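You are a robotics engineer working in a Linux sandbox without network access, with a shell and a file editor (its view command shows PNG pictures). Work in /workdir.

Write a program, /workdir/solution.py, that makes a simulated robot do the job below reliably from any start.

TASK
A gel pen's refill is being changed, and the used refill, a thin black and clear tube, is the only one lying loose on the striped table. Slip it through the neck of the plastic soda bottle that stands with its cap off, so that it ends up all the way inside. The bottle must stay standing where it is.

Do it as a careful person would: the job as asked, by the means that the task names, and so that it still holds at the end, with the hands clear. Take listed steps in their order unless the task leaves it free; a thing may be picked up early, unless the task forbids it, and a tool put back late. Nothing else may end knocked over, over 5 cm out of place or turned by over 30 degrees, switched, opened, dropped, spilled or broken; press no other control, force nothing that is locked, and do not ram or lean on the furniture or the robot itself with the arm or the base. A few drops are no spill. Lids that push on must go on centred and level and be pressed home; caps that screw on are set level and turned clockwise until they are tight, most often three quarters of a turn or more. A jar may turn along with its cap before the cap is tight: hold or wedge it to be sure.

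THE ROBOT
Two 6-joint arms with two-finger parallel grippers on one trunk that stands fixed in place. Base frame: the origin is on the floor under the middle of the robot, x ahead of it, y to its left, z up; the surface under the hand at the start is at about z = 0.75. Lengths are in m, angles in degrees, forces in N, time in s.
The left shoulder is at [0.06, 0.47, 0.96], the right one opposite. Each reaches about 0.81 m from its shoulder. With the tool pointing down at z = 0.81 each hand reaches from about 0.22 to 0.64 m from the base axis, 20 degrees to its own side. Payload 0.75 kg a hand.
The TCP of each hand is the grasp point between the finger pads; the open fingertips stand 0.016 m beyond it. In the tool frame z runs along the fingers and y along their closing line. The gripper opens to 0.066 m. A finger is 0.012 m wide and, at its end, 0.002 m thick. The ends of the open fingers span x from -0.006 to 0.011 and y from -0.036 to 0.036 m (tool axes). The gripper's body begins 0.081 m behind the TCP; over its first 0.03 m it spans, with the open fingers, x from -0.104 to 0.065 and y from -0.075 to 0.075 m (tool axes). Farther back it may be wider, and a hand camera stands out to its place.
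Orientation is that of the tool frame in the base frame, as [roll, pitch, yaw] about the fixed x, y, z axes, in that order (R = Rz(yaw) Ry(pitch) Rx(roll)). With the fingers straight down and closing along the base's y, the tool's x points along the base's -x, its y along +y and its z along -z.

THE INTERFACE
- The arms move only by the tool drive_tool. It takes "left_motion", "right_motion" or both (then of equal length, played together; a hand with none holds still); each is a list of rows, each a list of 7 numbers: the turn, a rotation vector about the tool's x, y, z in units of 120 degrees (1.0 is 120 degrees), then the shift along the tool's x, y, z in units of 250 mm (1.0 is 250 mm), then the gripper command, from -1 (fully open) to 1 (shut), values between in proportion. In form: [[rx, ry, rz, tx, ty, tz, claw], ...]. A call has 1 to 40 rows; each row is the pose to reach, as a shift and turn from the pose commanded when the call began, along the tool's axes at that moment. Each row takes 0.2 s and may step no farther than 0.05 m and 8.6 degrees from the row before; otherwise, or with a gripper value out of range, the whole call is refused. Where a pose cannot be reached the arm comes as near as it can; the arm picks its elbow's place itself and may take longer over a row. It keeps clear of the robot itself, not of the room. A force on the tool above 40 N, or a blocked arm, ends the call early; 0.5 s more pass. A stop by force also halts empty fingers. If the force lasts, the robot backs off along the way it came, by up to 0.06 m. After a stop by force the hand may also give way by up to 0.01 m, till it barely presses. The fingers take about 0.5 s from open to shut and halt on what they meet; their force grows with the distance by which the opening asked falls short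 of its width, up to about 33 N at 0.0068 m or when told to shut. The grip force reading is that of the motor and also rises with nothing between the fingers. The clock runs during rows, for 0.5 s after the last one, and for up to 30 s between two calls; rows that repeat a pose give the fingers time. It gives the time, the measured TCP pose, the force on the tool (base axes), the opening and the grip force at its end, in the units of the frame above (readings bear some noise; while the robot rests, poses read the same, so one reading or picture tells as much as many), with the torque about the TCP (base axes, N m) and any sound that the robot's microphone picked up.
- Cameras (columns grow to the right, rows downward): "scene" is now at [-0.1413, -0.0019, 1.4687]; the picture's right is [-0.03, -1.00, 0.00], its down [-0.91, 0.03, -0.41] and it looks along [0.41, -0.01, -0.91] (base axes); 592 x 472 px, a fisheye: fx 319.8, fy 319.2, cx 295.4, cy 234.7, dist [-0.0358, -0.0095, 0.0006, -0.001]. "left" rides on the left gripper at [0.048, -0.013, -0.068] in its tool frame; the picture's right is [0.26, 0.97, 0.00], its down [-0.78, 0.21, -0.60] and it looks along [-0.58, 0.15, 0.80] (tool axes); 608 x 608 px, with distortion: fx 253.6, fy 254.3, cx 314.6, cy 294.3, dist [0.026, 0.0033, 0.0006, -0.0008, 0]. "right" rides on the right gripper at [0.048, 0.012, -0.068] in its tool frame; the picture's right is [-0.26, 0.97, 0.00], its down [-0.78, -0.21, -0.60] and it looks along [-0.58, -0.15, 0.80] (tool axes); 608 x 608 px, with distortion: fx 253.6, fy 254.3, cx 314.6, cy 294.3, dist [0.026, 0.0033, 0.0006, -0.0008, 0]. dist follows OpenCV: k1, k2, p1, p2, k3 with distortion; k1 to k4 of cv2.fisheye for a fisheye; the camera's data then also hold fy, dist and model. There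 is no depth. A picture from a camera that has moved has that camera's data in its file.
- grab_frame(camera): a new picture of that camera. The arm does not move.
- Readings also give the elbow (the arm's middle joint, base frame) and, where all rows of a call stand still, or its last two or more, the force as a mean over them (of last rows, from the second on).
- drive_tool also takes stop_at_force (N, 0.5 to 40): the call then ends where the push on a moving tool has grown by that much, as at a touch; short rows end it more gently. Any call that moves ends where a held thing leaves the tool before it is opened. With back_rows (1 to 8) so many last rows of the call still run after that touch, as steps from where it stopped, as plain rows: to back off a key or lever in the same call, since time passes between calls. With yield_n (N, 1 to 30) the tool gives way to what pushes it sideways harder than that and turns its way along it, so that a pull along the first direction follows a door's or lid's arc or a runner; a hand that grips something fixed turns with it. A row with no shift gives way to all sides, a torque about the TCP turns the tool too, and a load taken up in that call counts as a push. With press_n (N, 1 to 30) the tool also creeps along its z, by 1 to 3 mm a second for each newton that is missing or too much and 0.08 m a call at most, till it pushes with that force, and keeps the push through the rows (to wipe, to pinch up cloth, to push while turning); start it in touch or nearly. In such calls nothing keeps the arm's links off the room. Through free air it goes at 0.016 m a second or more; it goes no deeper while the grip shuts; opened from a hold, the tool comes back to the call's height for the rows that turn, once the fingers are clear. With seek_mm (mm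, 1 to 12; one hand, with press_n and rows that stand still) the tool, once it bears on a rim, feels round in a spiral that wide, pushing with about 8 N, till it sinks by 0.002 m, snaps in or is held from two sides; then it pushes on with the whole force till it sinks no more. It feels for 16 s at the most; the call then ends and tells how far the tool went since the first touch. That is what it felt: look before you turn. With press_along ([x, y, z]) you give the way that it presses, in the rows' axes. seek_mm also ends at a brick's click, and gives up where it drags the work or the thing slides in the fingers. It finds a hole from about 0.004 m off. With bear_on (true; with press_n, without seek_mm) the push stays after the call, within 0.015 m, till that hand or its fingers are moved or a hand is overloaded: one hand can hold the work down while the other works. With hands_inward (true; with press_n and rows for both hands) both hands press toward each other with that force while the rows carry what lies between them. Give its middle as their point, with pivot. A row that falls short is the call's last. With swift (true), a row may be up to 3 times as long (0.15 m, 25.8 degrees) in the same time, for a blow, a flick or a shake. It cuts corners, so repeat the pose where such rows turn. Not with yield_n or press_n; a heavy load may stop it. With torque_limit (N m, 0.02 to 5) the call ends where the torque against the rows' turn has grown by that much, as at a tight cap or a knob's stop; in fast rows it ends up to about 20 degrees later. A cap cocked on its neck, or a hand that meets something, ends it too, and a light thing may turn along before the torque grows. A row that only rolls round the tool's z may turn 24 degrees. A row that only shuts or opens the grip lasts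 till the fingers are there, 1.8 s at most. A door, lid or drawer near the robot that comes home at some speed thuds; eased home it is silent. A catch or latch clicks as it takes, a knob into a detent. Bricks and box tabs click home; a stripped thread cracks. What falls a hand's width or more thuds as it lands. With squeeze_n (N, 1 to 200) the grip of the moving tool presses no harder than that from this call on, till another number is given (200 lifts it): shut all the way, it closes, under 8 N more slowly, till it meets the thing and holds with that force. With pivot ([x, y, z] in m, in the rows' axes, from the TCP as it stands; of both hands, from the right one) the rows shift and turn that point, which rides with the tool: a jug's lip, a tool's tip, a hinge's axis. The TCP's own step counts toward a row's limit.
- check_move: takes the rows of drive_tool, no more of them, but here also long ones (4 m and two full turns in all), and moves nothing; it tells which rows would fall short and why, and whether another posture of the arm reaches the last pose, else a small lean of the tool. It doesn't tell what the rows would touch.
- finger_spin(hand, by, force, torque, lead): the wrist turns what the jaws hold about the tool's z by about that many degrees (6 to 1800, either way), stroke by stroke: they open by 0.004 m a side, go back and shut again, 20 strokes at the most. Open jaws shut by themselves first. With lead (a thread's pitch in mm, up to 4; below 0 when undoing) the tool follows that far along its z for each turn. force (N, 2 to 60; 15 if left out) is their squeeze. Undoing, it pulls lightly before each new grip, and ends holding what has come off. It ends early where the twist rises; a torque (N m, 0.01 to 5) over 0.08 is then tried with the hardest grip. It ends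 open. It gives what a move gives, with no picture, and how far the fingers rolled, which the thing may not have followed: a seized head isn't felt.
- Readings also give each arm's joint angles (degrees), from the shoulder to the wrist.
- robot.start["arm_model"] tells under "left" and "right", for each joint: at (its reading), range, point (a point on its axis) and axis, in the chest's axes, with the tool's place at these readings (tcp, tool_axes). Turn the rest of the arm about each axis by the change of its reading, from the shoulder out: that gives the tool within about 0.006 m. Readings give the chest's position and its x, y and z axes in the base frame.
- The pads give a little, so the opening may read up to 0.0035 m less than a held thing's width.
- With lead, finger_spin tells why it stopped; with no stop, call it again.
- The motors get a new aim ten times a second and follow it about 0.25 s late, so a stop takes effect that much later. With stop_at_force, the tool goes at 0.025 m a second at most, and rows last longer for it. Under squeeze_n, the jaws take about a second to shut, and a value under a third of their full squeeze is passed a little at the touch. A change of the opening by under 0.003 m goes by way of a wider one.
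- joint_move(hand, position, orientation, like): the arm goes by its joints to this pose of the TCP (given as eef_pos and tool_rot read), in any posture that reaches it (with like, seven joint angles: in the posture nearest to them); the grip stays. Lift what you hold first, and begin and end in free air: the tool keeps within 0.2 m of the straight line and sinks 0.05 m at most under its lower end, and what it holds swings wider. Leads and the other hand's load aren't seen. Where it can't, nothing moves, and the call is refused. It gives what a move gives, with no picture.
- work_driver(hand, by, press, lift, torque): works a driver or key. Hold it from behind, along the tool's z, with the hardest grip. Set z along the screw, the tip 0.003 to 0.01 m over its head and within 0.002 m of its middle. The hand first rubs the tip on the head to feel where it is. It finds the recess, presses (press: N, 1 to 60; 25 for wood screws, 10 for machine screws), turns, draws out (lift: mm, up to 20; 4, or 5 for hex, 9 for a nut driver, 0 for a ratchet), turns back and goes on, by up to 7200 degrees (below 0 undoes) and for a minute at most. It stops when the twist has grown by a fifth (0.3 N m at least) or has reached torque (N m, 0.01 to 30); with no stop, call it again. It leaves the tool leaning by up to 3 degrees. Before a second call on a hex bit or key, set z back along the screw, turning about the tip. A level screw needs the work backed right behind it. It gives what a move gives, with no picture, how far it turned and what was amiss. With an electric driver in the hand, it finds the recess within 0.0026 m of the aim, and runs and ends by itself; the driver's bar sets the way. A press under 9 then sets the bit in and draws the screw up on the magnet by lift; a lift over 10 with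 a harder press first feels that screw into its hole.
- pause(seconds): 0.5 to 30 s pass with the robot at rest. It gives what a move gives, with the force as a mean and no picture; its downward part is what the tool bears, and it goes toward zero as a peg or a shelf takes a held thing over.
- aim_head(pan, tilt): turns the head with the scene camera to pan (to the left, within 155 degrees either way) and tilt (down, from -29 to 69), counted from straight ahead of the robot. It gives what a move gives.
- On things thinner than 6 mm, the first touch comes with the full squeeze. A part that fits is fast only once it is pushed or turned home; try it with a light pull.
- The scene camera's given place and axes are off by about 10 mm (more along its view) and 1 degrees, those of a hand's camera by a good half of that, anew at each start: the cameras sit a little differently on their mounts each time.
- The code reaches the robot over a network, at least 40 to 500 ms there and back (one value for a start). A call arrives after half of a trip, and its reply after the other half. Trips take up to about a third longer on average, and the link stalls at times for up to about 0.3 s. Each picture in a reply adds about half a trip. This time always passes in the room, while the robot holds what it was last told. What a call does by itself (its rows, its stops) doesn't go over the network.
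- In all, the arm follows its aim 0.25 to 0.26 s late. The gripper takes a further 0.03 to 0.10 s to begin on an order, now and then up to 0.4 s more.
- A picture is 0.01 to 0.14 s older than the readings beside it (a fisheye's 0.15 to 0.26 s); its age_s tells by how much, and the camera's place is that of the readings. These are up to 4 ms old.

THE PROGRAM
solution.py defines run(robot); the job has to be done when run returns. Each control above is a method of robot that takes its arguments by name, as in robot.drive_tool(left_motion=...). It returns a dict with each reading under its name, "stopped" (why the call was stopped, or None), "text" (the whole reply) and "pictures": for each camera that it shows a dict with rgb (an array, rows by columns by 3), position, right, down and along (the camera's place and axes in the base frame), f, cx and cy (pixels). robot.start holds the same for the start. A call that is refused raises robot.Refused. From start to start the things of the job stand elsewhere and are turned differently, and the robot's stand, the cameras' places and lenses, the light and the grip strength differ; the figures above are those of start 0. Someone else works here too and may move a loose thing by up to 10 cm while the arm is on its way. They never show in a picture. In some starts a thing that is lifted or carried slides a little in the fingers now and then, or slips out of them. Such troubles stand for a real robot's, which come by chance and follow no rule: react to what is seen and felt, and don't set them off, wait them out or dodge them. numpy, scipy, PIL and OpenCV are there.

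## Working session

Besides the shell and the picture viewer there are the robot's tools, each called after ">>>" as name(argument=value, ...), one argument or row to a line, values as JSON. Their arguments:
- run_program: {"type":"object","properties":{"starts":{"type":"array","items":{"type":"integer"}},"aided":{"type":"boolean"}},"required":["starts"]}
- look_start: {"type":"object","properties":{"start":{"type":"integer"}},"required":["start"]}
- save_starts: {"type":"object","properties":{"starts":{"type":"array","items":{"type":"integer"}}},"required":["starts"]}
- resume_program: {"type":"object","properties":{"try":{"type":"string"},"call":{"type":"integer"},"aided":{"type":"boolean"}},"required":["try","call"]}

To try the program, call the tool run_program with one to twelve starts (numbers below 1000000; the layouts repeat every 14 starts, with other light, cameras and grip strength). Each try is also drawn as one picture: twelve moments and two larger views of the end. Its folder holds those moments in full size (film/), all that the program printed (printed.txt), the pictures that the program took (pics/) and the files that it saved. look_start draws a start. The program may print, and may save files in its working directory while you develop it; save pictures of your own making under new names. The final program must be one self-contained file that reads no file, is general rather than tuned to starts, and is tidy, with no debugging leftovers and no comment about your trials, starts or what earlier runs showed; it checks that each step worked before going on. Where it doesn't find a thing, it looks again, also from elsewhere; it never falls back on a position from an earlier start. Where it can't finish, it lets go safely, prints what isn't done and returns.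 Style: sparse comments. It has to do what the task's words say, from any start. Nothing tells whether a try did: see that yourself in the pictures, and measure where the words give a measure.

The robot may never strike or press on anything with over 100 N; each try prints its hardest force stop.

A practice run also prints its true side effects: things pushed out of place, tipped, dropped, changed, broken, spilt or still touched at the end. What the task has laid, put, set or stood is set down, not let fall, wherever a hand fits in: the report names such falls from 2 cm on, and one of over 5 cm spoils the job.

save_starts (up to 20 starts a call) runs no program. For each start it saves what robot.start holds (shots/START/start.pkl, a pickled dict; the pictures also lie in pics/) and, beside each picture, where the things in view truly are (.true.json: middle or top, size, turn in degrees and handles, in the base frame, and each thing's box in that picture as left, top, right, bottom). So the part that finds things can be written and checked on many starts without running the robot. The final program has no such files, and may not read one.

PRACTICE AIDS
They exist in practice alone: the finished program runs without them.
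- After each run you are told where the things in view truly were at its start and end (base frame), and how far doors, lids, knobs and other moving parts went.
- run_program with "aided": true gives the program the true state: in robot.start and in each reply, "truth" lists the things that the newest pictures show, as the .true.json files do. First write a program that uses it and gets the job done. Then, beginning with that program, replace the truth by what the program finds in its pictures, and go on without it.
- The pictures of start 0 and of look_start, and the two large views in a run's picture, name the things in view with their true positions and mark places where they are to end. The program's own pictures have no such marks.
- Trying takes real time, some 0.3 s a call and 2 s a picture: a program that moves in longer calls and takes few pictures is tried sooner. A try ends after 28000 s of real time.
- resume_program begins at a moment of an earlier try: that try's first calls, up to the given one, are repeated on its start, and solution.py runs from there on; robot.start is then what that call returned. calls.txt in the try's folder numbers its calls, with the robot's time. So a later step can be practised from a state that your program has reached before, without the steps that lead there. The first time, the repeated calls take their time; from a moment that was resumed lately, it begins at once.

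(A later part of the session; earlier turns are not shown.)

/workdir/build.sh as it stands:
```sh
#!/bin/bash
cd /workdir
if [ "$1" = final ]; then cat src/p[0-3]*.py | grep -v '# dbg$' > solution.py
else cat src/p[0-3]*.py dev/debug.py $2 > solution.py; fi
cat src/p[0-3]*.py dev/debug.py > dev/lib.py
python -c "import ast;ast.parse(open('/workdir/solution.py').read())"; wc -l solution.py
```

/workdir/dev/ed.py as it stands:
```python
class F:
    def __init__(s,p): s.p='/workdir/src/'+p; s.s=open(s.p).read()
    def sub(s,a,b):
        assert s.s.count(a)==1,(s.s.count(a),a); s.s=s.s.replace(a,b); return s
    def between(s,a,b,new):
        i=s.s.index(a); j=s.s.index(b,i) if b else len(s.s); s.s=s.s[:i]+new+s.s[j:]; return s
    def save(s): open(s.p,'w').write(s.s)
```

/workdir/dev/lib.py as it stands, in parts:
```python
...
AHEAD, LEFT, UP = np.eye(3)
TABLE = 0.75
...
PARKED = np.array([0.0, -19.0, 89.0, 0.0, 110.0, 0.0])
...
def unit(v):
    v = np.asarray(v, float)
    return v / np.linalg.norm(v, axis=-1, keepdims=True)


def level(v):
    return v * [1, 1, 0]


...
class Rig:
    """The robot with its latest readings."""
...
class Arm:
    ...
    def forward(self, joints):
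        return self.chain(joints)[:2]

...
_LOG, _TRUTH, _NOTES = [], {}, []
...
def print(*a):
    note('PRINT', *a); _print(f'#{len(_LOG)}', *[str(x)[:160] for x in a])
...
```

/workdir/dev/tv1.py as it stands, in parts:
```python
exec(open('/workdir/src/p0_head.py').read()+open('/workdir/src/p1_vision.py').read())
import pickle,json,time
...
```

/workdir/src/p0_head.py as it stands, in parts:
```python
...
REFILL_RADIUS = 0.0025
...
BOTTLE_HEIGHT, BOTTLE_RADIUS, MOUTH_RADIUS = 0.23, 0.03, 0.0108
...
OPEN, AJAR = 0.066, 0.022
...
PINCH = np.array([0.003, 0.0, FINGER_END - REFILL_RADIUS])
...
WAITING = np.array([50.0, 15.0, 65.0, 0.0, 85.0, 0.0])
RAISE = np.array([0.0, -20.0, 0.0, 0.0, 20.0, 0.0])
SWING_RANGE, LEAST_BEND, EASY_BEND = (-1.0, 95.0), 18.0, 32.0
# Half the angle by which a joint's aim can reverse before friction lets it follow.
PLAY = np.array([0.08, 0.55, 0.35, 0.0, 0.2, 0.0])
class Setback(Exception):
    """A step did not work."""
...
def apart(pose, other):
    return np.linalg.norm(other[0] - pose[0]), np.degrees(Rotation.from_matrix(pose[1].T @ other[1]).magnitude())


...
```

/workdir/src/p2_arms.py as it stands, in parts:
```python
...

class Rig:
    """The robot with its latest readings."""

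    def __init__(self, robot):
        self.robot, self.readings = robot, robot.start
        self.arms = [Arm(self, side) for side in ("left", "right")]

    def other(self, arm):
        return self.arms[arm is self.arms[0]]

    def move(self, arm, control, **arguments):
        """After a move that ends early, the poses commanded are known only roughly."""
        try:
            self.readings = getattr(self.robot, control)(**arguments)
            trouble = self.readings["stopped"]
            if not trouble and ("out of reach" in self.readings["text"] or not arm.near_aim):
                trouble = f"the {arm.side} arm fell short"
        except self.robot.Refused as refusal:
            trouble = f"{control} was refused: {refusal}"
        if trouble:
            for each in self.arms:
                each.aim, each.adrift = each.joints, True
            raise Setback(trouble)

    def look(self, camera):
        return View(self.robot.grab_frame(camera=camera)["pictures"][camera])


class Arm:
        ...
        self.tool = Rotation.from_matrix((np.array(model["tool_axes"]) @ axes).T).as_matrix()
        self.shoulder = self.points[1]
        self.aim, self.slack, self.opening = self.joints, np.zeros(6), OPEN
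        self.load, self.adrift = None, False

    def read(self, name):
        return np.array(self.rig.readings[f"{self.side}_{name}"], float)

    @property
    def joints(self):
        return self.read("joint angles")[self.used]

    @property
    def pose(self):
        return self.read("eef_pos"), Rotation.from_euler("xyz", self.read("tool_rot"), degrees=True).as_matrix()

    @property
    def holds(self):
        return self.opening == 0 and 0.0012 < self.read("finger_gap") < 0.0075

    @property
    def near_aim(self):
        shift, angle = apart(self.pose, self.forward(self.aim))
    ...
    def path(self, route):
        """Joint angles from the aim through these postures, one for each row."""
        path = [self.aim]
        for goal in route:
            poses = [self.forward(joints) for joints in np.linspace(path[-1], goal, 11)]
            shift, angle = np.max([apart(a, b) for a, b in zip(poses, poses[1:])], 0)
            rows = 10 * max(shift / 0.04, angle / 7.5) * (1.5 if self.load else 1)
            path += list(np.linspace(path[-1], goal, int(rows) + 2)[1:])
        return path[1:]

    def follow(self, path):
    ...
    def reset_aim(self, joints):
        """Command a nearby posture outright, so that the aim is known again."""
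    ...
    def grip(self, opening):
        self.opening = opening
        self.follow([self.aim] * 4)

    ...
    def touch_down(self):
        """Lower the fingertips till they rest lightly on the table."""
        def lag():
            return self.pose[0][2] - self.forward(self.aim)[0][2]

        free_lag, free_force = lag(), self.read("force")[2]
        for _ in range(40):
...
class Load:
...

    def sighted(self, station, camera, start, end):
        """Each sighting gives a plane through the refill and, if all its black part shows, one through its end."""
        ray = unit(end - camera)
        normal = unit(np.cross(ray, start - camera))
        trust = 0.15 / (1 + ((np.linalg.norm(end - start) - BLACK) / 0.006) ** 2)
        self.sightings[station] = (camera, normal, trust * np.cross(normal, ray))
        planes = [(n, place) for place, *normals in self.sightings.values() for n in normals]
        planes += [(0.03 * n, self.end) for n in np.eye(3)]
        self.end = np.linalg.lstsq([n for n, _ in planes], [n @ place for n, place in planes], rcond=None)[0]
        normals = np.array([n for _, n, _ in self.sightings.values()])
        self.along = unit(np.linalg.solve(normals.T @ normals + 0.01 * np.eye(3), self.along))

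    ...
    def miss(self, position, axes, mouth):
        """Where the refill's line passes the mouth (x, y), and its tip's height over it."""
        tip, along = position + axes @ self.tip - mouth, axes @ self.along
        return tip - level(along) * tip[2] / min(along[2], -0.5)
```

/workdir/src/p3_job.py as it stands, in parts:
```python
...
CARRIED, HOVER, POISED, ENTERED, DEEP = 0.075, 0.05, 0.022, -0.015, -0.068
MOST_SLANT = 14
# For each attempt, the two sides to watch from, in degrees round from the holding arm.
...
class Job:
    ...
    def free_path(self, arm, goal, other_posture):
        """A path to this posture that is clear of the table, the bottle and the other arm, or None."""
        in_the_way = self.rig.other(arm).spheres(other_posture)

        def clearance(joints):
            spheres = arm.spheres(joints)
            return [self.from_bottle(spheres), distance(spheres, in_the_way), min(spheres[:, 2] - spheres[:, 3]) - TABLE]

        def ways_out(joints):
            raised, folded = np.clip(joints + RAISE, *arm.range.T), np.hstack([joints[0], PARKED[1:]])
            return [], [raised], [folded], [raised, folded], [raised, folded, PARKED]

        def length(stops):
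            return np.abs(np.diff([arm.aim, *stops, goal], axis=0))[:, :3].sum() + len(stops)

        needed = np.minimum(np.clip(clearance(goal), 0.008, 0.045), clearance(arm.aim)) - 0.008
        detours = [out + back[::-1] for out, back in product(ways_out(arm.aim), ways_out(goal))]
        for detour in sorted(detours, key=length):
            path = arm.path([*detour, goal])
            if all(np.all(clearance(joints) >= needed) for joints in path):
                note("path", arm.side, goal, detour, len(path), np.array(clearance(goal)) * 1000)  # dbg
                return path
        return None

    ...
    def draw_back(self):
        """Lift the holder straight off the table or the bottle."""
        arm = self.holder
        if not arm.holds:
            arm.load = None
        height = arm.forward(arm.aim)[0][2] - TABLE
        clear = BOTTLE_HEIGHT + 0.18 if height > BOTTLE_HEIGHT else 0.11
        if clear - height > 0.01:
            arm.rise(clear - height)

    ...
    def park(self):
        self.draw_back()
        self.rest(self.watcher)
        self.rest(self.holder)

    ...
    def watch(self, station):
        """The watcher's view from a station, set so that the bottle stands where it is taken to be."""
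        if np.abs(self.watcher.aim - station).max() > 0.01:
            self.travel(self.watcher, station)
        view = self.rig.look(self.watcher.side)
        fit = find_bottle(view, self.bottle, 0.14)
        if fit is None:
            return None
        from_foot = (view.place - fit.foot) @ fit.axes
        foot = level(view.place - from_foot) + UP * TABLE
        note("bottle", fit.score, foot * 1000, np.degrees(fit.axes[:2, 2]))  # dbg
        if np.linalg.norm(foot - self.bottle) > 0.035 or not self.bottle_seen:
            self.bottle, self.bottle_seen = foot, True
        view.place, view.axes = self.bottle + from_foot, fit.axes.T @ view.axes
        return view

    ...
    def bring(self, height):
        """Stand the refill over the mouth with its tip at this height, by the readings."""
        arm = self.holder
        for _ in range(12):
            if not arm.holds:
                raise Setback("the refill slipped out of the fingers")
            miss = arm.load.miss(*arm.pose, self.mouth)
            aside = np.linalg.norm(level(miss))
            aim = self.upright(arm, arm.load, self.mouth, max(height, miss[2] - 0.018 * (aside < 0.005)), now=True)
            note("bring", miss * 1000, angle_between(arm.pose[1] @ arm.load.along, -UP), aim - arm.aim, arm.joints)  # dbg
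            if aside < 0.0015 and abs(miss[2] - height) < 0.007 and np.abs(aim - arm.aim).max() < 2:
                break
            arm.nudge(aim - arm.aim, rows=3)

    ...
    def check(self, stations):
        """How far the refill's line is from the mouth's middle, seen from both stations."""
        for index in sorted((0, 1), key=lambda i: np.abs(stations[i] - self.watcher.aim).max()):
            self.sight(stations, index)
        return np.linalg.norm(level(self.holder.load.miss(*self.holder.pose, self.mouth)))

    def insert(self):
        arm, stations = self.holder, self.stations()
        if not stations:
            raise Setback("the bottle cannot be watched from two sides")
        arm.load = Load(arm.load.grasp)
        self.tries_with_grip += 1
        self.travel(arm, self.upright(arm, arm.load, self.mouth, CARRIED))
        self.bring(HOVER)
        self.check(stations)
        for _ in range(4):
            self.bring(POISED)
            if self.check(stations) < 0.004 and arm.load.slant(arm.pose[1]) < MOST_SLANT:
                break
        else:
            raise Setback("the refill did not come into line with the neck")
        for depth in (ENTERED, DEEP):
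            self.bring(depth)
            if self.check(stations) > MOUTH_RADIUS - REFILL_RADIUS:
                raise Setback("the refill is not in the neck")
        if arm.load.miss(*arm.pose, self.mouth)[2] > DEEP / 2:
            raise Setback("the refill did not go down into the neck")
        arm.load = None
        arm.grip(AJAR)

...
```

View /workdir/runs/013_start44/film.png

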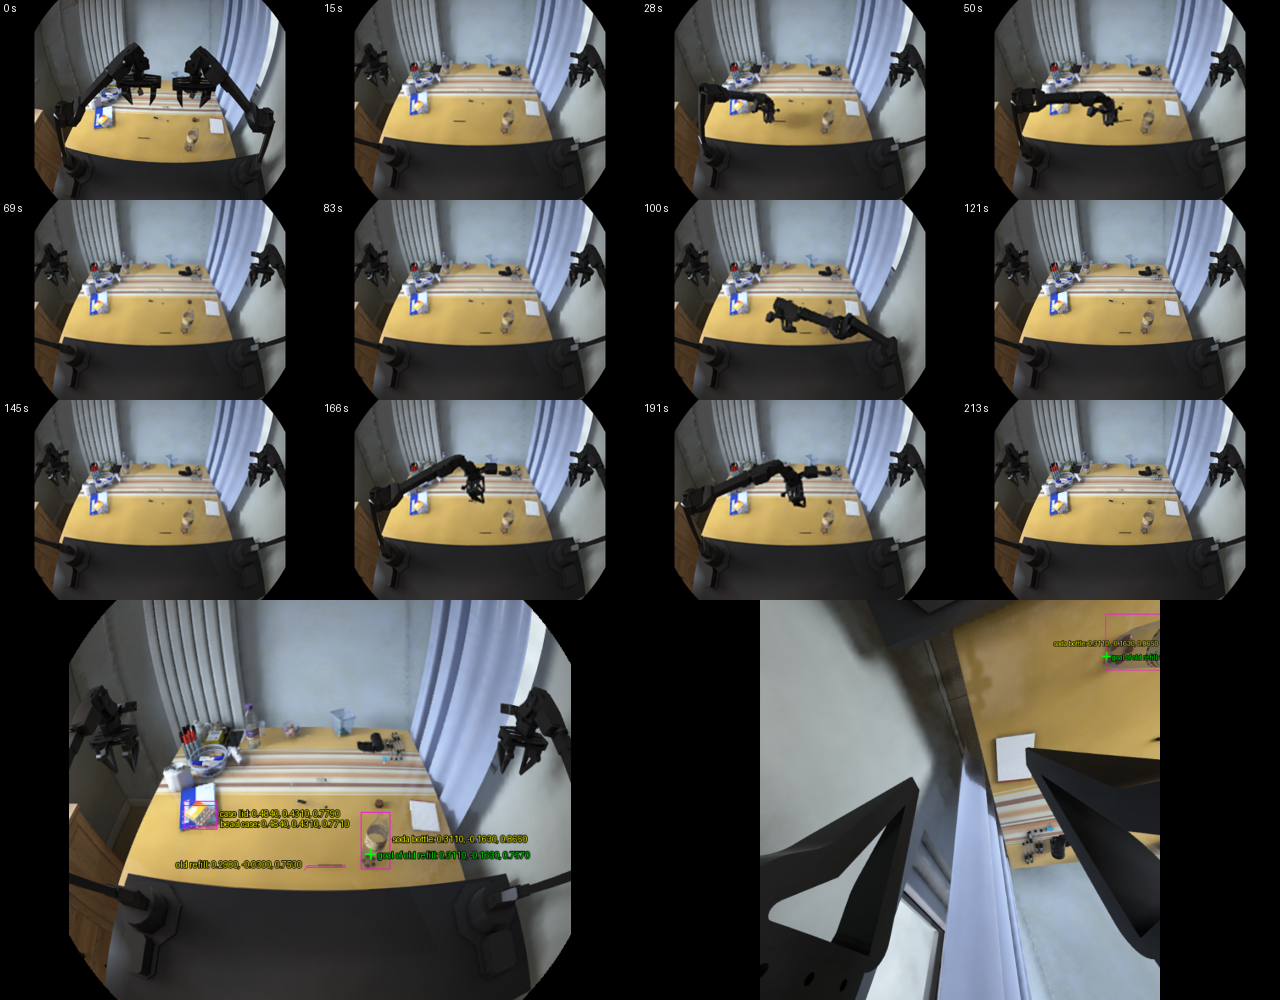

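```bash
cd /workdir/dev && cat > t4.py <<'E'
import pickle,numpy as np,glob
R=[]
for d in sorted(glob.glob('../runs/0*_start*')):
    try: L=pickle.load(open(d+'/log.pkl','rb'))
    except Exception: continue
    for e in L:
        if len(e)!=3: continue
        n,k,r=e
        if n!='drive_tool' or not isinstance(r,dict): continue
        for s in ('left','right'):
            if s+'_motion' in k: R.append((r[s+'_joint angles'][3],np.linalg.norm(r[s+'_force']),bool(r['stopped'])))
R=np.array(R,float)
for a,b in zip([0,22,26,30,35,40,50,60,80],[22,26,30,35,40,50,60,80,180]):
    m=(R[:,0]>=a)&(R[:,0]<b)
    if m.any(): print(a,b,m.sum(),np.percentile(R[m,1],[50,90,100]).round(),R[m,2].sum())
L=pickle.load(open('../runs/013_start44/log.pkl','rb'))
for n,k,r in L[45:62]:
    if 'right_motion' in k: print(r['right_joint angles'],r['right_force'],r['right_eef_pos'],bool(r['stopped']))
L=pickle.load(open('../runs/013_start42/log.pkl','rb'))
for n,k,r in L[65:76]:
    if 'left_motion' in k: print(r['left_force'],r['left_eef_pos'],[l for l in r['text'].splitlines() if 'ound' in l][:1])
E
python t4.py
```

```text
0 22 280 [ 8. 23. 30.] 0.0
22 26 13 [26. 32. 36.] 0.0
26 30 20 [20. 31. 32.] 0.0
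30 35 48 [26. 33. 40.] 5.0
35 40 73 [21. 38. 39.] 2.0
40 50 163 [11. 31. 38.] 0.0
50 60 132 [ 9. 25. 36.] 0.0
60 80 1045 [ 9. 20. 30.] 0.0
80 180 1942 [10. 17. 31.] 0.0
[68.5, 64.2, 0.0, 20.0, -6.8, 112.2, -22.2] [-9.2, -24.7, -1.6] [0.2773, 0.0226, 0.8769] False
[70.2, 60.1, 0.0, 33.2, -15.2, 102.6, -19.3] [-2.9, -7.6, -1.3] [0.2894, 0.0159, 0.8555] True
[-2.0, -18.3, 0.0, 89.3, 1.4, 109.6, -1.9] [13.5, 0.4, 10.3] [0.3038, -0.4736, 1.1618] False
[68.5, 65.6, 0.0, 19.3, -6.6, 112.8, -22.3] [-8.6, -23.2, -1.2] [0.2764, 0.0207, 0.8675] False
[70.1, 60.6, 0.0, 34.2, -15.1, 102.1, -19.7] [1.4, 6.2, 0.1] [0.2889, 0.0128, 0.8456] True
[70.1, 60.5, 0.0, 32.8, -15.1, 104.0, -20.1] [-6.9, -18.8, -4.1] [0.2884, 0.0121, 0.8544] False
[2.3, -3.3, 5.4] [0.4525, -0.1378, 0.9923] []
[0.6, -2.9, 8.2] [0.4534, -0.1378, 0.9834] []
[-0.2, 0.6, 13.0] [0.4535, -0.1379, 0.9801] []
[0.9, -1.8, 17.1] [0.454, -0.1374, 0.978] []
[-0.9, 1.2, 20.7] [0.4541, -0.1372, 0.9761] []
[1.1, 0.3, 26.3] [0.4532, -0.1375, 0.9751] []
[2.1, -3.4, -6.7] [0.3751, 0.0876, 1.0292] []
```

```bash
cd /workdir/dev && cat > t5.py <<'E'
import pickle,numpy as np,glob
D=[]
for d in sorted(glob.glob('../runs/0*_start*')):
    try: L=pickle.load(open(d+'/log.pkl','rb'))
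    except Exception: continue
    if int(d[8:11])<5: continue
    R=[]; prev=L[0][2]
    for i,(n,k,r) in enumerate(L):
        if n!='drive_tool': continue
        for s in ('left','right'):
            if s+'_motion' in k:
                q=np.delete(r[s+'_joint angles'],2); dq=q-np.delete(prev[s+'_joint angles'],2)
                R.append((round(np.linalg.norm(r[s+'_force'])),i+1,s[0],q.round().astype(int).tolist(),dq.round(1)[:3].tolist()))
                D.append((d[8:],s,q,dq,np.array(r[s+'_force']),np.array(r[s+'_moment'])))
        prev=r
    R.sort(reverse=True)
    if R[0][0]>=29: print(d[8:],int(d.split('start')[1])%14,*R[0])
pickle.dump(D,open('forces.pkl','wb'))
E
python t5.py
```

```text
005_start0 0 29 34 l [58, 37, 62, 0, -6, 0] [0.2, -0.4, 2.0]
005_start5 5 38 38 l [58, 52, 38, 4, 0, 0] [-2.3, -5.5, 17.4]
006_start6 6 32 29 l [64, 45, 39, -3, 6, 2] [9.8, 35.1, -49.3]
006_start8 8 29 30 l [60, 41, 46, -5, 3, 5] [7.1, 31.3, -43.3]
007_start11205 5 40 42 l [58, 53, 34, 1, 4, 2] [-1.4, -4.9, 15.1]
007_start2805 5 38 47 l [58, 51, 40, 1, -2, 3] [-0.1, -0.7, 1.1]
007_start7005 5 38 52 l [58, 51, 38, 3, 1, 1] [0.2, -0.5, 1.0]
008_start31 3 34 430 l [-25, -90, 31, -72, -91, -169] [-0.1, 0.9, -1.6]
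008_start33 5 29 10 l [1, 60, 30, 7, 108, 23] [0.4, 78.7, -59.6]
010_start33 5 36 53 l [36, 41, 39, 43, 74, -59] [-35.2, -1.3, 8.2]
010_start36 8 31 43 l [74, 35, 48, -27, 70, 43] [33.1, -16.2, 34.5]
011_start103 5 38 37 l [58, 52, 38, 2, 2, 2] [-0.2, -1.1, 7.2]
011_start104 6 33 37 l [65, 45, 45, -4, -1, 4] [0.4, -0.1, 1.0]
012_start268847 5 39 35 l [58, 52, 38, -2, -1, 6] [-0.1, -0.9, 6.3]
012_start376955 5 38 33 l [58, 50, 41, 1, -2, 3] [-0.2, -3.0, 7.5]
012_start556785 5 39 33 l [58, 53, 34, 2, 2, 2] [-1.8, -1.2, 3.7]
012_start684703 5 35 38 l [58, 52, 45, 3, -5, 2] [0.2, 0.2, 3.5]
012_start724981 5 38 34 l [58, 51, 39, -2, 0, 6] [-0.1, -2.0, 7.6]
012_start883391 5 39 35 l [58, 54, 33, 2, 5, 2] [-1.8, -0.3, 2.9]
013_start42 0 32 89 r [26, 42, 30, 28, 102, -71] [-20.2, 37.9, -58.8]
013_start44 2 29 82 r [68, 65, 21, -6, 112, -22] [68.5, 82.8, -68.1]
013_start47 5 38 33 l [58, 53, 34, 1, 3, 2] [-0.9, -2.0, 3.9]
013_start52 10 31 82 l [30, 42, 30, 38, 92, -64] [-33.3, 16.6, -29.9]
013_start53 11 36 22 l [49, 58, 54, -15, 85, 142] [0.0, 0.1, -0.3]
```

```bash
cd /workdir/dev && cat > t6.py <<'E'
import pickle,numpy as np,glob,sys
from lib import *
from builtins import print
D=pickle.load(open('forces.pkl','rb'))
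L=pickle.load(open('../runs/009_start33/log.pkl','rb'))
class R: start=L[0][2]
rig=Rig(R); A=dict(left=rig.arms[0],right=rig.arms[1])
def jac(a,q):
    p,ax=a.forward(q); J=[]
    for i in range(6):
        p2,ax2=a.forward(q+np.eye(6)[i]*.01)
        J.append(np.hstack([p2-p,Rotation.from_matrix(ax2@ax.T).as_rotvec()])/np.radians(.01))
    return np.array(J).T
if __name__=='__main__':
  for name in ['012_start883391']:
    for d,s,q,dq,F,M in D:
        if d==name and s=='left' and q[4]<30: print(q[1:3],dq[[1,2,4]].round(1),round(np.linalg.norm(F)),F,(jac(A[s],q).T@np.hstack([F,M])).round(1))
  T={}
  for d,s,q,dq,F,M in D:
    if q[2]>60 and abs(dq[1])>8 and abs(dq[2])>8: T.setdefault((d,s),[]).append(np.abs(jac(A[s],q).T@np.hstack([F,M]))[1:3])
  X=np.array([np.median(v,0) for v in T.values()]); print(np.percentile(X,[0,5,50,95,100],axis=0).T)
E
python t6.py
```

```text
[51.8 30.1] [ 34.4 -34.7 -80. ] 31 [-14.6  26.4  -4.8] [-0.7 -1.7  1.2 -0.   1.  -0. ]
[53.7 29.9] [ 1.9 -0.2 -0.6] 26 [-14.9  21.   -2.8] [ 1.7 -2.1  0.4  0.1  0.4  0. ]
[53.5 32.6] [-0.3  2.9  0.4] 39 [ 21.6 -32.8   1.3] [-0.6  4.9  0.1 -0.1 -0.3 -0.1]
[50.6 39.3] [-2.9  6.7 -5.9] 38 [ 16.1 -34.9   1.6] [ 3.9  4.8 -0.2 -0.1  0.2 -0. ]
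[50.6 37.6] [ 0.  -1.7  1.2] 23 [-11.3  18.9  -5.6] [-0.4  0.5  2.1  0.1  0.6  0.1]
[50.7 39.2] [ 0.1  1.6 -1. ] 11 [ 3.6 -9.1  4.6] [ 1.4 -1.7 -1.9 -0.1 -0.5 -0.1]
[50.8 42. ] [ 0.1  2.7 -3. ] 10 [ 4.6 -7.1  6.1] [-0.  -3.2 -2.8 -0.  -0.8 -0. ]
[51.  44.1] [ 0.2  2.1 -2.8] 5 [ 2.9 -1.3  4.3] [-1.4 -2.6 -1.8 -0.  -0.5 -0.1]
[51.2 45.4] [ 0.2  1.3 -0.9] 6 [ 1.2 -3.4  5.1] [ 0.6 -3.1 -2.3  0.  -0.6  0. ]
[51.3 44.5] [ 0.1 -0.9  1.1] 30 [-15.7  25.8  -0.7] [-0.4 -3.2  0.9  0.  -0.2  0. ]
[52.8 45. ] [ 1.4  0.7 -2.4] 6 [ 0.6 -2.9  4.8] [ 0.8 -3.  -2.1  0.  -0.5  0.1]
[52.9 48. ] [ 0.1  3.  -3.2] 7 [ 0.9 -3.5  5.7] [ 0.8 -3.7 -2.6  0.  -0.8  0.1]
[54.4 48.4] [ 1.5  0.4 -1.3] 7 [ 3.3 -2.2  5.6] [-1.2 -3.7 -2.6  0.  -0.7 -0. ]
[54.6 48.6] [ 0.1  0.1 -0.1] 5 [ 0.  -1.6  4.5] [ 0.6 -3.  -1.9  0.  -0.5  0. ]
[54.6 23.1] [  0.  -25.5  25.7] 27 [-13.9  23.1  -5. ] [-0.5 -1.5  0.5  0.   0.7  0. ]
[[0.03 0.16 0.73 2.14 2.99]
 [0.92 1.91 3.83 5.1  5.72]]
```

```bash
cd /workdir && cat > dev/exp.py <<'E'

def _run(robot):
    job = Job(robot); job.bottle = level(np.array(_TRUTH['soda bottle']['centre'])) + UP * TABLE; job.park()
    for arm in job.rig.arms:
        for name, a, b in (('down', [45, 55, 19.3, -7, 112, -22], [46.7, 47.7, 34.3, -15, 102, -19]), ('level', [45, 55, 22, 0, 14, 0], [43.5, 50, 37, 0, 4, 0])):
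            out = []
            for rows in (2, 4, 8, 16):
                a, b = np.array(a, float), np.array(b, float)
                try:
                    if arm.adrift: arm.reset_aim(a)
                    else: arm.follow(arm.path([a]))
                except Setback as s: out.append('X')
                try:
                    arm.follow(list(np.linspace(a, b, rows + 1)[1:]) + [b, b]); out.append(round(np.linalg.norm(arm.read('force'))))
                except Setback as s: out.append(str(s)[11:17])
            print(arm.side, name, out)
        arm.reset_aim(PARKED)
E
./build.sh dbg dev/exp.py
```

```text
1089 solution.py
```

>>> run_program(
  starts=[44,883391,11205,103],
  aided=true,
)

```text
start 44: the program crashed; ended at 71 s after 36 calls; force stops 9, the hardest at 40 N; side effects: none; picture: runs/014_start44/film.png
truly, at the start (base frame, m): old refill middle [0.381, 0.136, 0.752], turned 0.0 degrees; soda bottle middle [0.311, -0.163, 0.865], turned 172.0 degrees
truly, at the end (base frame, m): old refill middle [0.381, 0.136, 0.752], turned 0.0 degrees; soda bottle middle [0.311, -0.163, 0.865], turned 172.0 degrees; nose cone middle [0.65, 0.1, 0.759], turned -90.0 degrees; gel pen middle [0.552, 0.021, 0.755], turned 164.0 degrees; pen cap middle [0.681, -0.012, 0.755], turned 0.0 degrees; bottle cap middle [0.927, 0.296, 0.963], turned -78.0 degrees; wooden bead middle [0.436, 0.408, 0.771], turned -90.0 degrees; wooden bead middle [0.445, 0.421, 0.771], turned 35.0 degrees; wooden bead middle [0.45, 0.435, 0.771], turned 160.0 degrees; wooden bead middle [0.45, 0.401, 0.771], turned -65.0 degrees; wooden bead middle [0.459, 0.414, 0.771], turned 60.0 degrees; wooden bead middle [0.464, 0.428, 0.771], turned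 -175.0 degrees; case lid middle [0.484, 0.431, 0.779], turned to -0.0 degrees (shut 0.0, open 170.0); bottle cap middle [0.55, -0.23, 0.758], turned -90.0 degrees; bead case middle [0.484, 0.431, 0.771], turned -117.0 degrees; water bottle middle [0.927, 0.296, 0.859], turned -78.0 degrees
truly, parts that move: case lid turns from 0 (shut) to 170 (open) degrees: -0 at the start, -0 to -0 on the way, -0 at the end; upper notebook cover turns from 0 (shut) to 178 (open) degrees: -0 at the start, -0 to -0 on the way, -0 at the end; lower notebook cover turns from 0 (shut) to 178 (open) degrees: -0 at the start, -0 to -0 on the way, -0 at the end
#11 left down [29, 36, 33, 37]
#19 left level [39, 38, 39, 40]
#28 right down ['row 4 ', 'row 6 ', 'row 10', 'row 15']
#36 right level ['row 4 ', 'row 4 ', 'row 5 ', 'row 9 ']
calls 37 pics 0 cpu 0
Traceback (most recent call last):
  File "solution.py", line 1069, in run
    try: _run(_Proxy(robot))
         ~~~~^^^^^^^^^^^^^^^
  File "solution.py", line 1089, in _run
    arm.reset_aim(PARKED)
    ~~~~~~~~~~~~~^^^^^^^^
  File "solution.py", line 538, in reset_aim
    self.rig.move(self, "joint_move", hand=self.side, position=position.tolist(), like=like.tolist(),
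    ~~~~~~~~~~~~~^^^^^^^^^^^^^^^^^^^^^^^^^^^^^^^^^^^^^^^^^^^^^^^^^^^^^^^^^^^^^^^^^^^^^^^^^^^^^^^^^^^^
  File "solution.py", line 425, in move
    raise Setback(trouble)
<run_path>.Setback: stopped (right hand): the force on the tool passed its limit at 40 N (the readings are from after the stop); the commanded pose is now the measured one

start 883391: the program ran to its end; ended at 75 s after 35 calls; force stops 1, the hardest at 40 N; side effects: none; picture: runs/014_start883391/film.png
truly, at the start (base frame, m): old refill middle [0.431, 0.036, 0.752], turned 0.0 degrees; soda bottle middle [0.463, -0.203, 0.865], turned 3.0 degrees
truly, at the end (base frame, m): old refill middle [0.431, 0.036, 0.752], turned 0.0 degrees; soda bottle middle [0.463, -0.203, 0.865], turned 3.0 degrees
truly, parts that move: case lid turns from 0 (shut) to 170 (open) degrees: -0 at the start, -0 to -0 on the way, -0 at the end
#10 left down [37, 27, 37, 36]
#18 left level [39, 'row 6 ', 33, 39]
#27 right down [36, 36, 36, 37]
#35 right level [39, 38, 37, 36]
calls 36 pics 0 cpu 0

start 11205: the program ran to its end; ended at 81 s after 35 calls; force stops 0; side effects: none; picture: runs/014_start11205/film.png
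truly, at the start (base frame, m): old refill middle [0.431, 0.036, 0.752], turned 0.0 degrees; soda bottle middle [0.463, -0.203, 0.865], turned 3.0 degrees
truly, at the end (base frame, m): old refill middle [0.431, 0.036, 0.752], turned 0.0 degrees; soda bottle middle [0.463, -0.203, 0.865], turned 3.0 degrees
truly, parts that move: case lid turns from 0 (shut) to 170 (open) degrees: -0 at the start, -0 to -0 on the way, -0 at the end
#10 left down [37, 36, 37, 37]
#18 left level [32, 38, 39, 40]
#27 right down [37, 36, 36, 36]
#35 right level [39, 21, 38, 39]
calls 36 pics 0 cpu 0

start 103: the program ran to its end; ended at 87 s after 36 calls; force stops 0; side effects: none; picture: runs/014_start103/film.png
truly, at the start (base frame, m): old refill middle [0.431, 0.036, 0.752], turned 0.0 degrees; soda bottle middle [0.463, -0.203, 0.865], turned 3.0 degrees
truly, at the end (base frame, m): old refill middle [0.431, 0.036, 0.752], turned 0.0 degrees; soda bottle middle [0.463, -0.203, 0.865], turned 3.0 degrees
truly, parts that move: case lid turns from 0 (shut) to 170 (open) degrees: -0 at the start, -0 to -0 on the way, -0 at the end
#11 left down [37, 37, 33, 37]
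#19 left level [39, 39, 39, 38]
#28 right down [36, 36, 37, 35]
#36 right level [39, 38, 39, 39]
calls 37 pics 0 cpu 0
```

```bash
cd /workdir/dev && python - <<'E'
import pickle,glob
for d in sorted(glob.glob('../runs/014*')):
    r=pickle.load(open(d+'/log.pkl','rb'))[0][2]; print(d,r['left_force'],r['right_force'])
from ed import F
F('p0_head.py').sub("SWING_RANGE, LEAST_BEND, EASY_BEND = (-1.0, 95.0), 18.0, 32.0","SWING_RANGE, LEAST_BEND, EASY_BEND, STRETCHED = (-1.0, 95.0), 18.0, 32.0, 55.0").save()
f=F('p2_arms.py')
f.sub('''class Rig:''','''def in_turns(start, goal):
    """Stops on the way between two postures.

    Near full stretch, friction reads as an overload if the shoulder pulls up while
    the elbow bends. There they move one after the other, each with the other eased.
    """
    change = goal - start
    if change[1] >= 0 or min(start[2], goal[2]) >= STRETCHED:
        return [goal]
    shoulder, elbow = np.eye(6)[1:3]
    share = (STRETCHED - start[2]) / change[2] if goal[2] > STRETCHED else 1
    steps = [-PLAY * elbow, share * change * shoulder, PLAY * shoulder, PLAY * elbow + share * change * (1 - shoulder)]
    return list(start + np.cumsum(steps, 0)) + ([goal] if share < 1 else [])


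class Rig:''')
f.sub('''        for goal in route:
            poses = [self.forward(joints) for joints in np.linspace(path[-1], goal, 11)]
            shift, angle = np.max([apart(a, b) for a, b in zip(poses, poses[1:])], 0)
            rows = 10 * max(shift / 0.04, angle / 7.5) * (1.5 if self.load else 1)
            path += list(np.linspace(path[-1], goal, int(rows) + 2)[1:])
''','''        for goal in route:
            for stop in in_turns(path[-1], goal):
                poses = [self.forward(joints) for joints in np.linspace(path[-1], stop, 11)]
                shift, angle = np.max([apart(a, b) for a, b in zip(poses, poses[1:])], 0)
                rows = 10 * max(shift / 0.04, angle / 7.5) * (1.5 if self.load else 1)
                path += list(np.linspace(path[-1], stop, int(rows) + 2)[1:])
''')
f.sub('''    @property
    def near_aim(self):''','''    @property
    def lag(self):
        """How far the tool is above its aim."""
        return self.pose[0][2] - self.forward(self.aim)[0][2]

    @property
    def near_aim(self):''')
f.sub('''        def lag():
            return self.pose[0][2] - self.forward(self.aim)[0][2]

''','')
f.s=f.s.replace('lag()','self.lag')
f.sub('''    def sighted(self''','''    @property
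    def overhang(self):
        return (self.tip - PINCH) @ self.along

    def sighted(self''')
f.save()
f=F('p3_job.py')
f.sub("- station).max() > 0.01:","- station).max() > 1:")
f.sub("np.clip(clearance(goal), 0.008, 0.045)","np.clip(clearance(goal), [0.008, 0.028, 0.008], 0.045)")
f.sub("MOST_SLANT = 14","FINGER_ROOM, LEAST_OVERHANG, MOST_SLANT = 0.035, 0.06, 14")
f.sub('''        arm = self.holder
        for _ in range(12):
            if not arm.holds:
                raise Setback("the refill slipped out of the fingers")
''','''        arm, free_lag = self.holder, self.holder.lag
        for _ in range(12):
            if not arm.holds:
                raise Setback("the refill slipped out of the fingers")
            if arm.lag - free_lag > 0.03:
                raise Setback("the hand met something over the bottle")
''')
f.sub('aim - arm.aim, arm.joints)  # dbg','aim - arm.aim, arm.joints, (arm.lag - free_lag) * 1000, np.linalg.norm(arm.read("force")))  # dbg')
f.between('''        for depth in (ENTERED, DEEP):''','''        arm.load = None
        arm.grip(AJAR)

    def refill_is''','''        if arm.load.overhang < LEAST_OVERHANG:
            raise Setback("the refill is held too near its tip")
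        for depth in (ENTERED, max(DEEP, FINGER_ROOM - arm.load.overhang)):
            self.bring(depth)
            if self.check(stations) > MOUTH_RADIUS - REFILL_RADIUS:
                raise Setback("the refill is not in the neck")
        if arm.load.miss(*arm.pose, self.mouth)[2] > depth / 2:
            raise Setback("the refill did not go down into the neck")
''')
f.save()
E
cat > exp.py <<'E'

def _run(robot):
    job = Job(robot); job.bottle = level(np.array(_TRUTH['soda bottle']['centre'])) + UP * TABLE; job.park()
    arm = job.rig.arms[1]
    def go(q):
        try:
            arm.follow(arm.path([np.array(q, float)]) ); return round(np.linalg.norm(arm.read('force')))
        except Setback as s: return str(s)[11:17]
    for a, b in (([45, 55, 19.3, -7, 112, -22], [46.7, 47.7, 34.3, -15, 102, -19]), ([45, 55, 22, 0, 14, 0], [43.5, 50, 37, 0, 4, 0]), ([45, 52, 32, 0, 8, 0], [45, 50, 35, 0, 4, 0]),
                 ([45, 48, 38, 0, 4, 0], [45, 48, 44, 0, 4, 0]), ([45, 44, 50, 0, 0, 0], [45, 42, 55, 0, -4, 0]), ([45, 39, 57, 0, -4, 0], [45, 37, 60, 0, -4, 0]), ([45, 55, 22, 0, 14, 0], PARKED), ([45, 55, 22, 0, 14, 0], WAITING)):
        print(a, go(a), b, go(b))
E
cd .. && ./build.sh dbg dev/exp.py; python - <<'E'
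import pickle,glob,sys,numpy as np
sys.path.insert(0,'dev')
E
```

```text
../runs/014_start103 [-0.2, 0.2, -0.2] [-0.4, 0.2, -0.6]
../runs/014_start11205 [-0.8, 0.6, -0.5] [-0.1, 0.6, -0.3]
../runs/014_start44 [-0.3, 0.3, -0.6] [0.8, 0.6, 0.9]
../runs/014_start883391 [-0.3, 0.4, -0.4] [-0.4, -0.3, 0.5]
1109 solution.py
```

>>> run_program(
  starts=[44],
  aided=true,
)

```text
start 44: the program ran to its end; ended at 51 s after 18 calls; force stops 2, the hardest at 40 N; side effects: none; picture: runs/015_start44/film.png
truly, at the start (base frame, m): old refill middle [0.381, 0.136, 0.752], turned 0.0 degrees; soda bottle middle [0.311, -0.163, 0.865], turned 172.0 degrees
truly, at the end (base frame, m): old refill middle [0.381, 0.136, 0.752], turned 0.0 degrees; soda bottle middle [0.311, -0.163, 0.865], turned 172.0 degrees; bottle cap middle [0.55, -0.23, 0.758], turned -90.0 degrees; gel pen middle [0.552, 0.021, 0.755], turned 164.0 degrees; wooden bead middle [0.436, 0.408, 0.771], turned -90.0 degrees; wooden bead middle [0.445, 0.421, 0.771], turned 35.0 degrees; wooden bead middle [0.45, 0.435, 0.771], turned 160.0 degrees; wooden bead middle [0.45, 0.401, 0.771], turned -65.0 degrees; wooden bead middle [0.459, 0.414, 0.771], turned 60.0 degrees; wooden bead middle [0.464, 0.428, 0.771], turned -175.0 degrees; case lid middle [0.484, 0.431, 0.779], turned to -0.0 degrees (shut 0.0, open 170.0); bead case middle [0.484, 0.431, 0.771], turned -117.0 degrees
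truly, parts that move: case lid turns from 0 (shut) to 170 (open) degrees: -0 at the start, -0 to -0 on the way, -0 at the end
#5 [45, 55, 19.3, -7, 112, -22] 11 [46.7, 47.7, 34.3, -15, 102, -19] 38
#7 [45, 55, 22, 0, 14, 0] 29 [43.5, 50, 37, 0, 4, 0] row 7 
#9 [45, 52, 32, 0, 8, 0] 26 [45, 50, 35, 0, 4, 0] row 4 
#11 [45, 48, 38, 0, 4, 0] 35 [45, 48, 44, 0, 4, 0] 34
#13 [45, 44, 50, 0, 0, 0] 32 [45, 42, 55, 0, -4, 0] 28
#15 [45, 39, 57, 0, -4, 0] 30 [45, 37, 60, 0, -4, 0] 31
#17 [45, 55, 22, 0, 14, 0] 33 [  0. -19.  89.   0. 110.   0.] 16
#19 [45, 55, 22, 0, 14, 0] 31 [50. 15. 65.  0. 85.  0.] 24
calls 19 pics 0 cpu 0
```

```bash
cd /workdir/dev && cat > exp.py <<'E'

def _run(robot):
    job = Job(robot); job.bottle = level(np.array(_TRUTH['soda bottle']['centre'])) + UP * TABLE; job.park()
    arm = job.rig.arms[0]
    arm.follow(arm.path([np.array([45, 50, 33, 0, 7, 0.])]))
    for dl, de in [(0,0),(0,-1),(1,0),(0,.35),(0,.35),(0,.35),(0,1),(-.5,0),(-.5,0),(-.5,0),(-1,0),(.5,0),(.5,0),(.5,0),(.5,0),(0,-.35),(0,-.35),(0,-.35),(0,-1),(-.5,0),(-.5,0),(-.5,0),(-1,0),(0,0)]:
        arm.follow([arm.aim + [0, dl, de, 0, 0, 0]] * 2)
        r = unit(level(arm.pose[0] - arm.shoulder)); F = arm.read('force')
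        print(dl, de, arm.joints[1:3], '%.0f %.0f' % (F @ r, F[2]))
E
cd .. && ./build.sh dbg dev/exp.py
```

```text
1107 solution.py
```

>>> run_program(
  starts=[103],
  aided=true,
)

```text
start 103: the program ran to its end; ended at 43 s after 27 calls; force stops 0; side effects: none; picture: runs/016_start103/film.png
truly, at the start (base frame, m): old refill middle [0.431, 0.036, 0.752], turned 0.0 degrees; soda bottle middle [0.463, -0.203, 0.865], turned 3.0 degrees
truly, at the end (base frame, m): old refill middle [0.431, 0.036, 0.752], turned 0.0 degrees; soda bottle middle [0.463, -0.203, 0.865], turned 3.0 degrees; gel pen middle [0.602, -0.079, 0.755], turned 164.0 degrees; nose cone middle [0.7, 0.0, 0.759], turned -90.0 degrees; pen cap middle [0.731, -0.112, 0.755], turned 0.0 degrees
#5 0 0 [50.3 31.7] -29 -4
#6 0 -1 [50.5 30.6] -18 -3
#7 1 0 [51.  30.7] -9 0
#8 0 0.35 [51.1 31.6] 5 5
#9 0 0.35 [51.1 31.9] -3 1
#10 0 0.35 [51.1 32.6] 11 7
#11 0 1 [51.  33.4] 7 6
#12 -0.5 0 [51.1 33.6] -11 -3
#13 -0.5 0 [51.1 33.9] 28 4
#14 -0.5 0 [51.1 33.9] 23 2
#15 -1 0 [50.9 33.9] 23 -0
#16 0.5 0 [50.8 34. ] 18 -2
#17 0.5 0 [50.8 33.4] -11 -5
#18 0.5 0 [50.8 34.2] 10 2
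#19 0.5 0 [50.8 34.3] 4 2
#20 0 -0.35 [50.8 34.1] -22 -7
#21 0 -0.35 [50.8 33.7] -22 -6
#22 0 -0.35 [50.8 33.1] -22 -6
#23 0 -1 [50.9 31.8] -7 -0
#24 -0.5 0 [50.9 31.3] -20 -7
#25 -0.5 0 [50.8 31.9] 30 5
#26 -0.5 0 [50.8 32.1] 12 -1
#27 -1 0 [49.4 33.1] 5 -6
#28 0 0 [49.4 33.1] 6 -5
calls 28 pics 0 cpu 0
```

```bash
cd /workdir/dev && python - <<'E'
from ed import F
f=F('p2_arms.py')
f.between('def in_turns','class Rig:','''def in_turns(start, goal):
    """Stops on the way between two postures.

    Near full stretch, friction reads as an overload if the shoulder pulls up while the
    elbow bends. There the shoulder goes first, a little too far, and settles back.
    """
    change = goal - start
    if change[1] >= 0 or min(start[2], goal[2]) >= STRETCHED:
        return [goal]
    shoulder, elbow = np.eye(6)[1:3]
    share = (STRETCHED - start[2]) / change[2] if goal[2] > STRETCHED else 1
    steps = [-elbow, (share * change - 1.6) * shoulder, (1.6 + 2 * PLAY) * shoulder, 0 * change,
             elbow + share * change * (1 - shoulder)]
    return list(start + np.cumsum(steps, 0)) + ([goal] if share < 1 else [])


''')
f.save()
F('p3_job.py').sub("- station).max() > 1:","- station).max() > 2:").save()
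E
cat > exp.py <<'E'

def _run(robot):
    job = Job(robot); job.bottle = level(np.array(_TRUTH['soda bottle']['centre'])) + UP * TABLE; job.park()
    arm = job.rig.arms[1]
    def go(q):
        try:
            arm.follow(arm.path([np.array(q, float)]) ); return round(arm.read('force') @ unit(level(arm.pose[0] - arm.shoulder)))
        except Setback as s: return str(s)[11:17]
    for a, b in (([45, 55, 19.3, -7, 112, -22], [46.7, 47.7, 34.3, -15, 102, -19]), ([45, 55, 22, 0, 14, 0], [43.5, 50, 37, 0, 4, 0]), ([45, 52, 32, 0, 8, 0], [45, 50, 35, 0, 4, 0]),
                 ([45, 48, 38, 0, 4, 0], [45, 48, 44, 0, 4, 0]), ([45, 44, 50, 0, 0, 0], [45, 42, 55, 0, -4, 0]), ([45, 55, 22, 0, 14, 0], PARKED), ([45, 55, 22, 0, 14, 0], WAITING)):
        print(a, b, [(go(a), go(b)) for _ in range(3)], arm.joints[1:3])
E
cd .. && ./build.sh dbg dev/exp.py
```

```text
1110 solution.py
```

>>> run_program(
  starts=[44],
  aided=true,
)

```text
start 44: the program ran to its end; ended at 128 s after 44 calls; force stops 2, the hardest at 40 N; side effects: none; picture: runs/017_start44/film.png
truly, at the start (base frame, m): old refill middle [0.381, 0.136, 0.752], turned 0.0 degrees; soda bottle middle [0.311, -0.163, 0.865], turned 172.0 degrees
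truly, at the end (base frame, m): old refill middle [0.381, 0.136, 0.752], turned 0.0 degrees; soda bottle middle [0.311, -0.163, 0.865], turned 172.0 degrees; bottle cap middle [0.55, -0.23, 0.758], turned -90.0 degrees; gel pen middle [0.552, 0.021, 0.755], turned 164.0 degrees; wooden bead middle [0.436, 0.408, 0.771], turned -90.0 degrees; wooden bead middle [0.445, 0.421, 0.771], turned 35.0 degrees; wooden bead middle [0.45, 0.435, 0.771], turned 160.0 degrees; wooden bead middle [0.45, 0.401, 0.771], turned -65.0 degrees; wooden bead middle [0.459, 0.414, 0.771], turned 60.0 degrees; wooden bead middle [0.464, 0.428, 0.771], turned -175.0 degrees; case lid middle [0.484, 0.431, 0.779], turned to -0.0 degrees (shut 0.0, open 170.0); bead case middle [0.484, 0.431, 0.771], turned -117.0 degrees
truly, parts that move: case lid turns from 0 (shut) to 170 (open) degrees: -0 at the start, -0 to -0 on the way, -0 at the end
#9 [45, 55, 19.3, -7, 112, -22] [46.7, 47.7, 34.3, -15, 102, -19] [(-20, 38), (-26, 40), (-25, 38)] [51.5 32.3]
#15 [45, 55, 22, 0, 14, 0] [43.5, 50, 37, 0, 4, 0] [('row 1 ', 11), (-26, 37), (-31, 17)] [51.3 36.1]
#21 [45, 52, 32, 0, 8, 0] [45, 50, 35, 0, 4, 0] [(-37, 14), (-38, 'row 5 '), (5, 21)] [51.1 34.8]
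#27 [45, 48, 38, 0, 4, 0] [45, 48, 44, 0, 4, 0] [(18, 16), (-25, 12), (-29, 15)] [49.1 43. ]
#33 [45, 44, 50, 0, 0, 0] [45, 42, 55, 0, -4, 0] [(15, 16), (-24, 13), (-30, 13)] [42.8 54.5]
#39 [45, 55, 22, 0, 14, 0] [  0. -19.  89.   0. 110.   0.] [(-28, 13), (-29, 12), (-29, 12)] [-18.8  89.1]
#45 [45, 55, 22, 0, 14, 0] [50. 15. 65.  0. 85.  0.] [(-22, 23), (-11, 22), (-28, 22)] [15.7 65.3]
calls 45 pics 0 cpu 0
```

```bash
cd /workdir/dev && sed -i 's/18.0, 32.0, 55.0/18.0, 32.0, 45.0/' ../src/p0_head.py && cat > exp.py <<'E'

def _run(robot):
    job = Job(robot); job.park(); arm = job.rig.arms[0]; out = []
    a, b = np.array([55, 45, 26, 0, 14, 0.]), np.array([55, 40, 37, 0, 4, 0.])
    for rows in (6, 6, 6):
        for p in (arm.path([a]), list(np.linspace(a, b, rows + 1)[1:]) + [b, b]):
            try: arm.follow(p); out.append(round(np.linalg.norm(arm.read('force'))))
            except Setback as s: out.append('STOP'); break
    print(out)
E
cd .. && ./build.sh dbg dev/exp.py
```

```text
1108 solution.py
```

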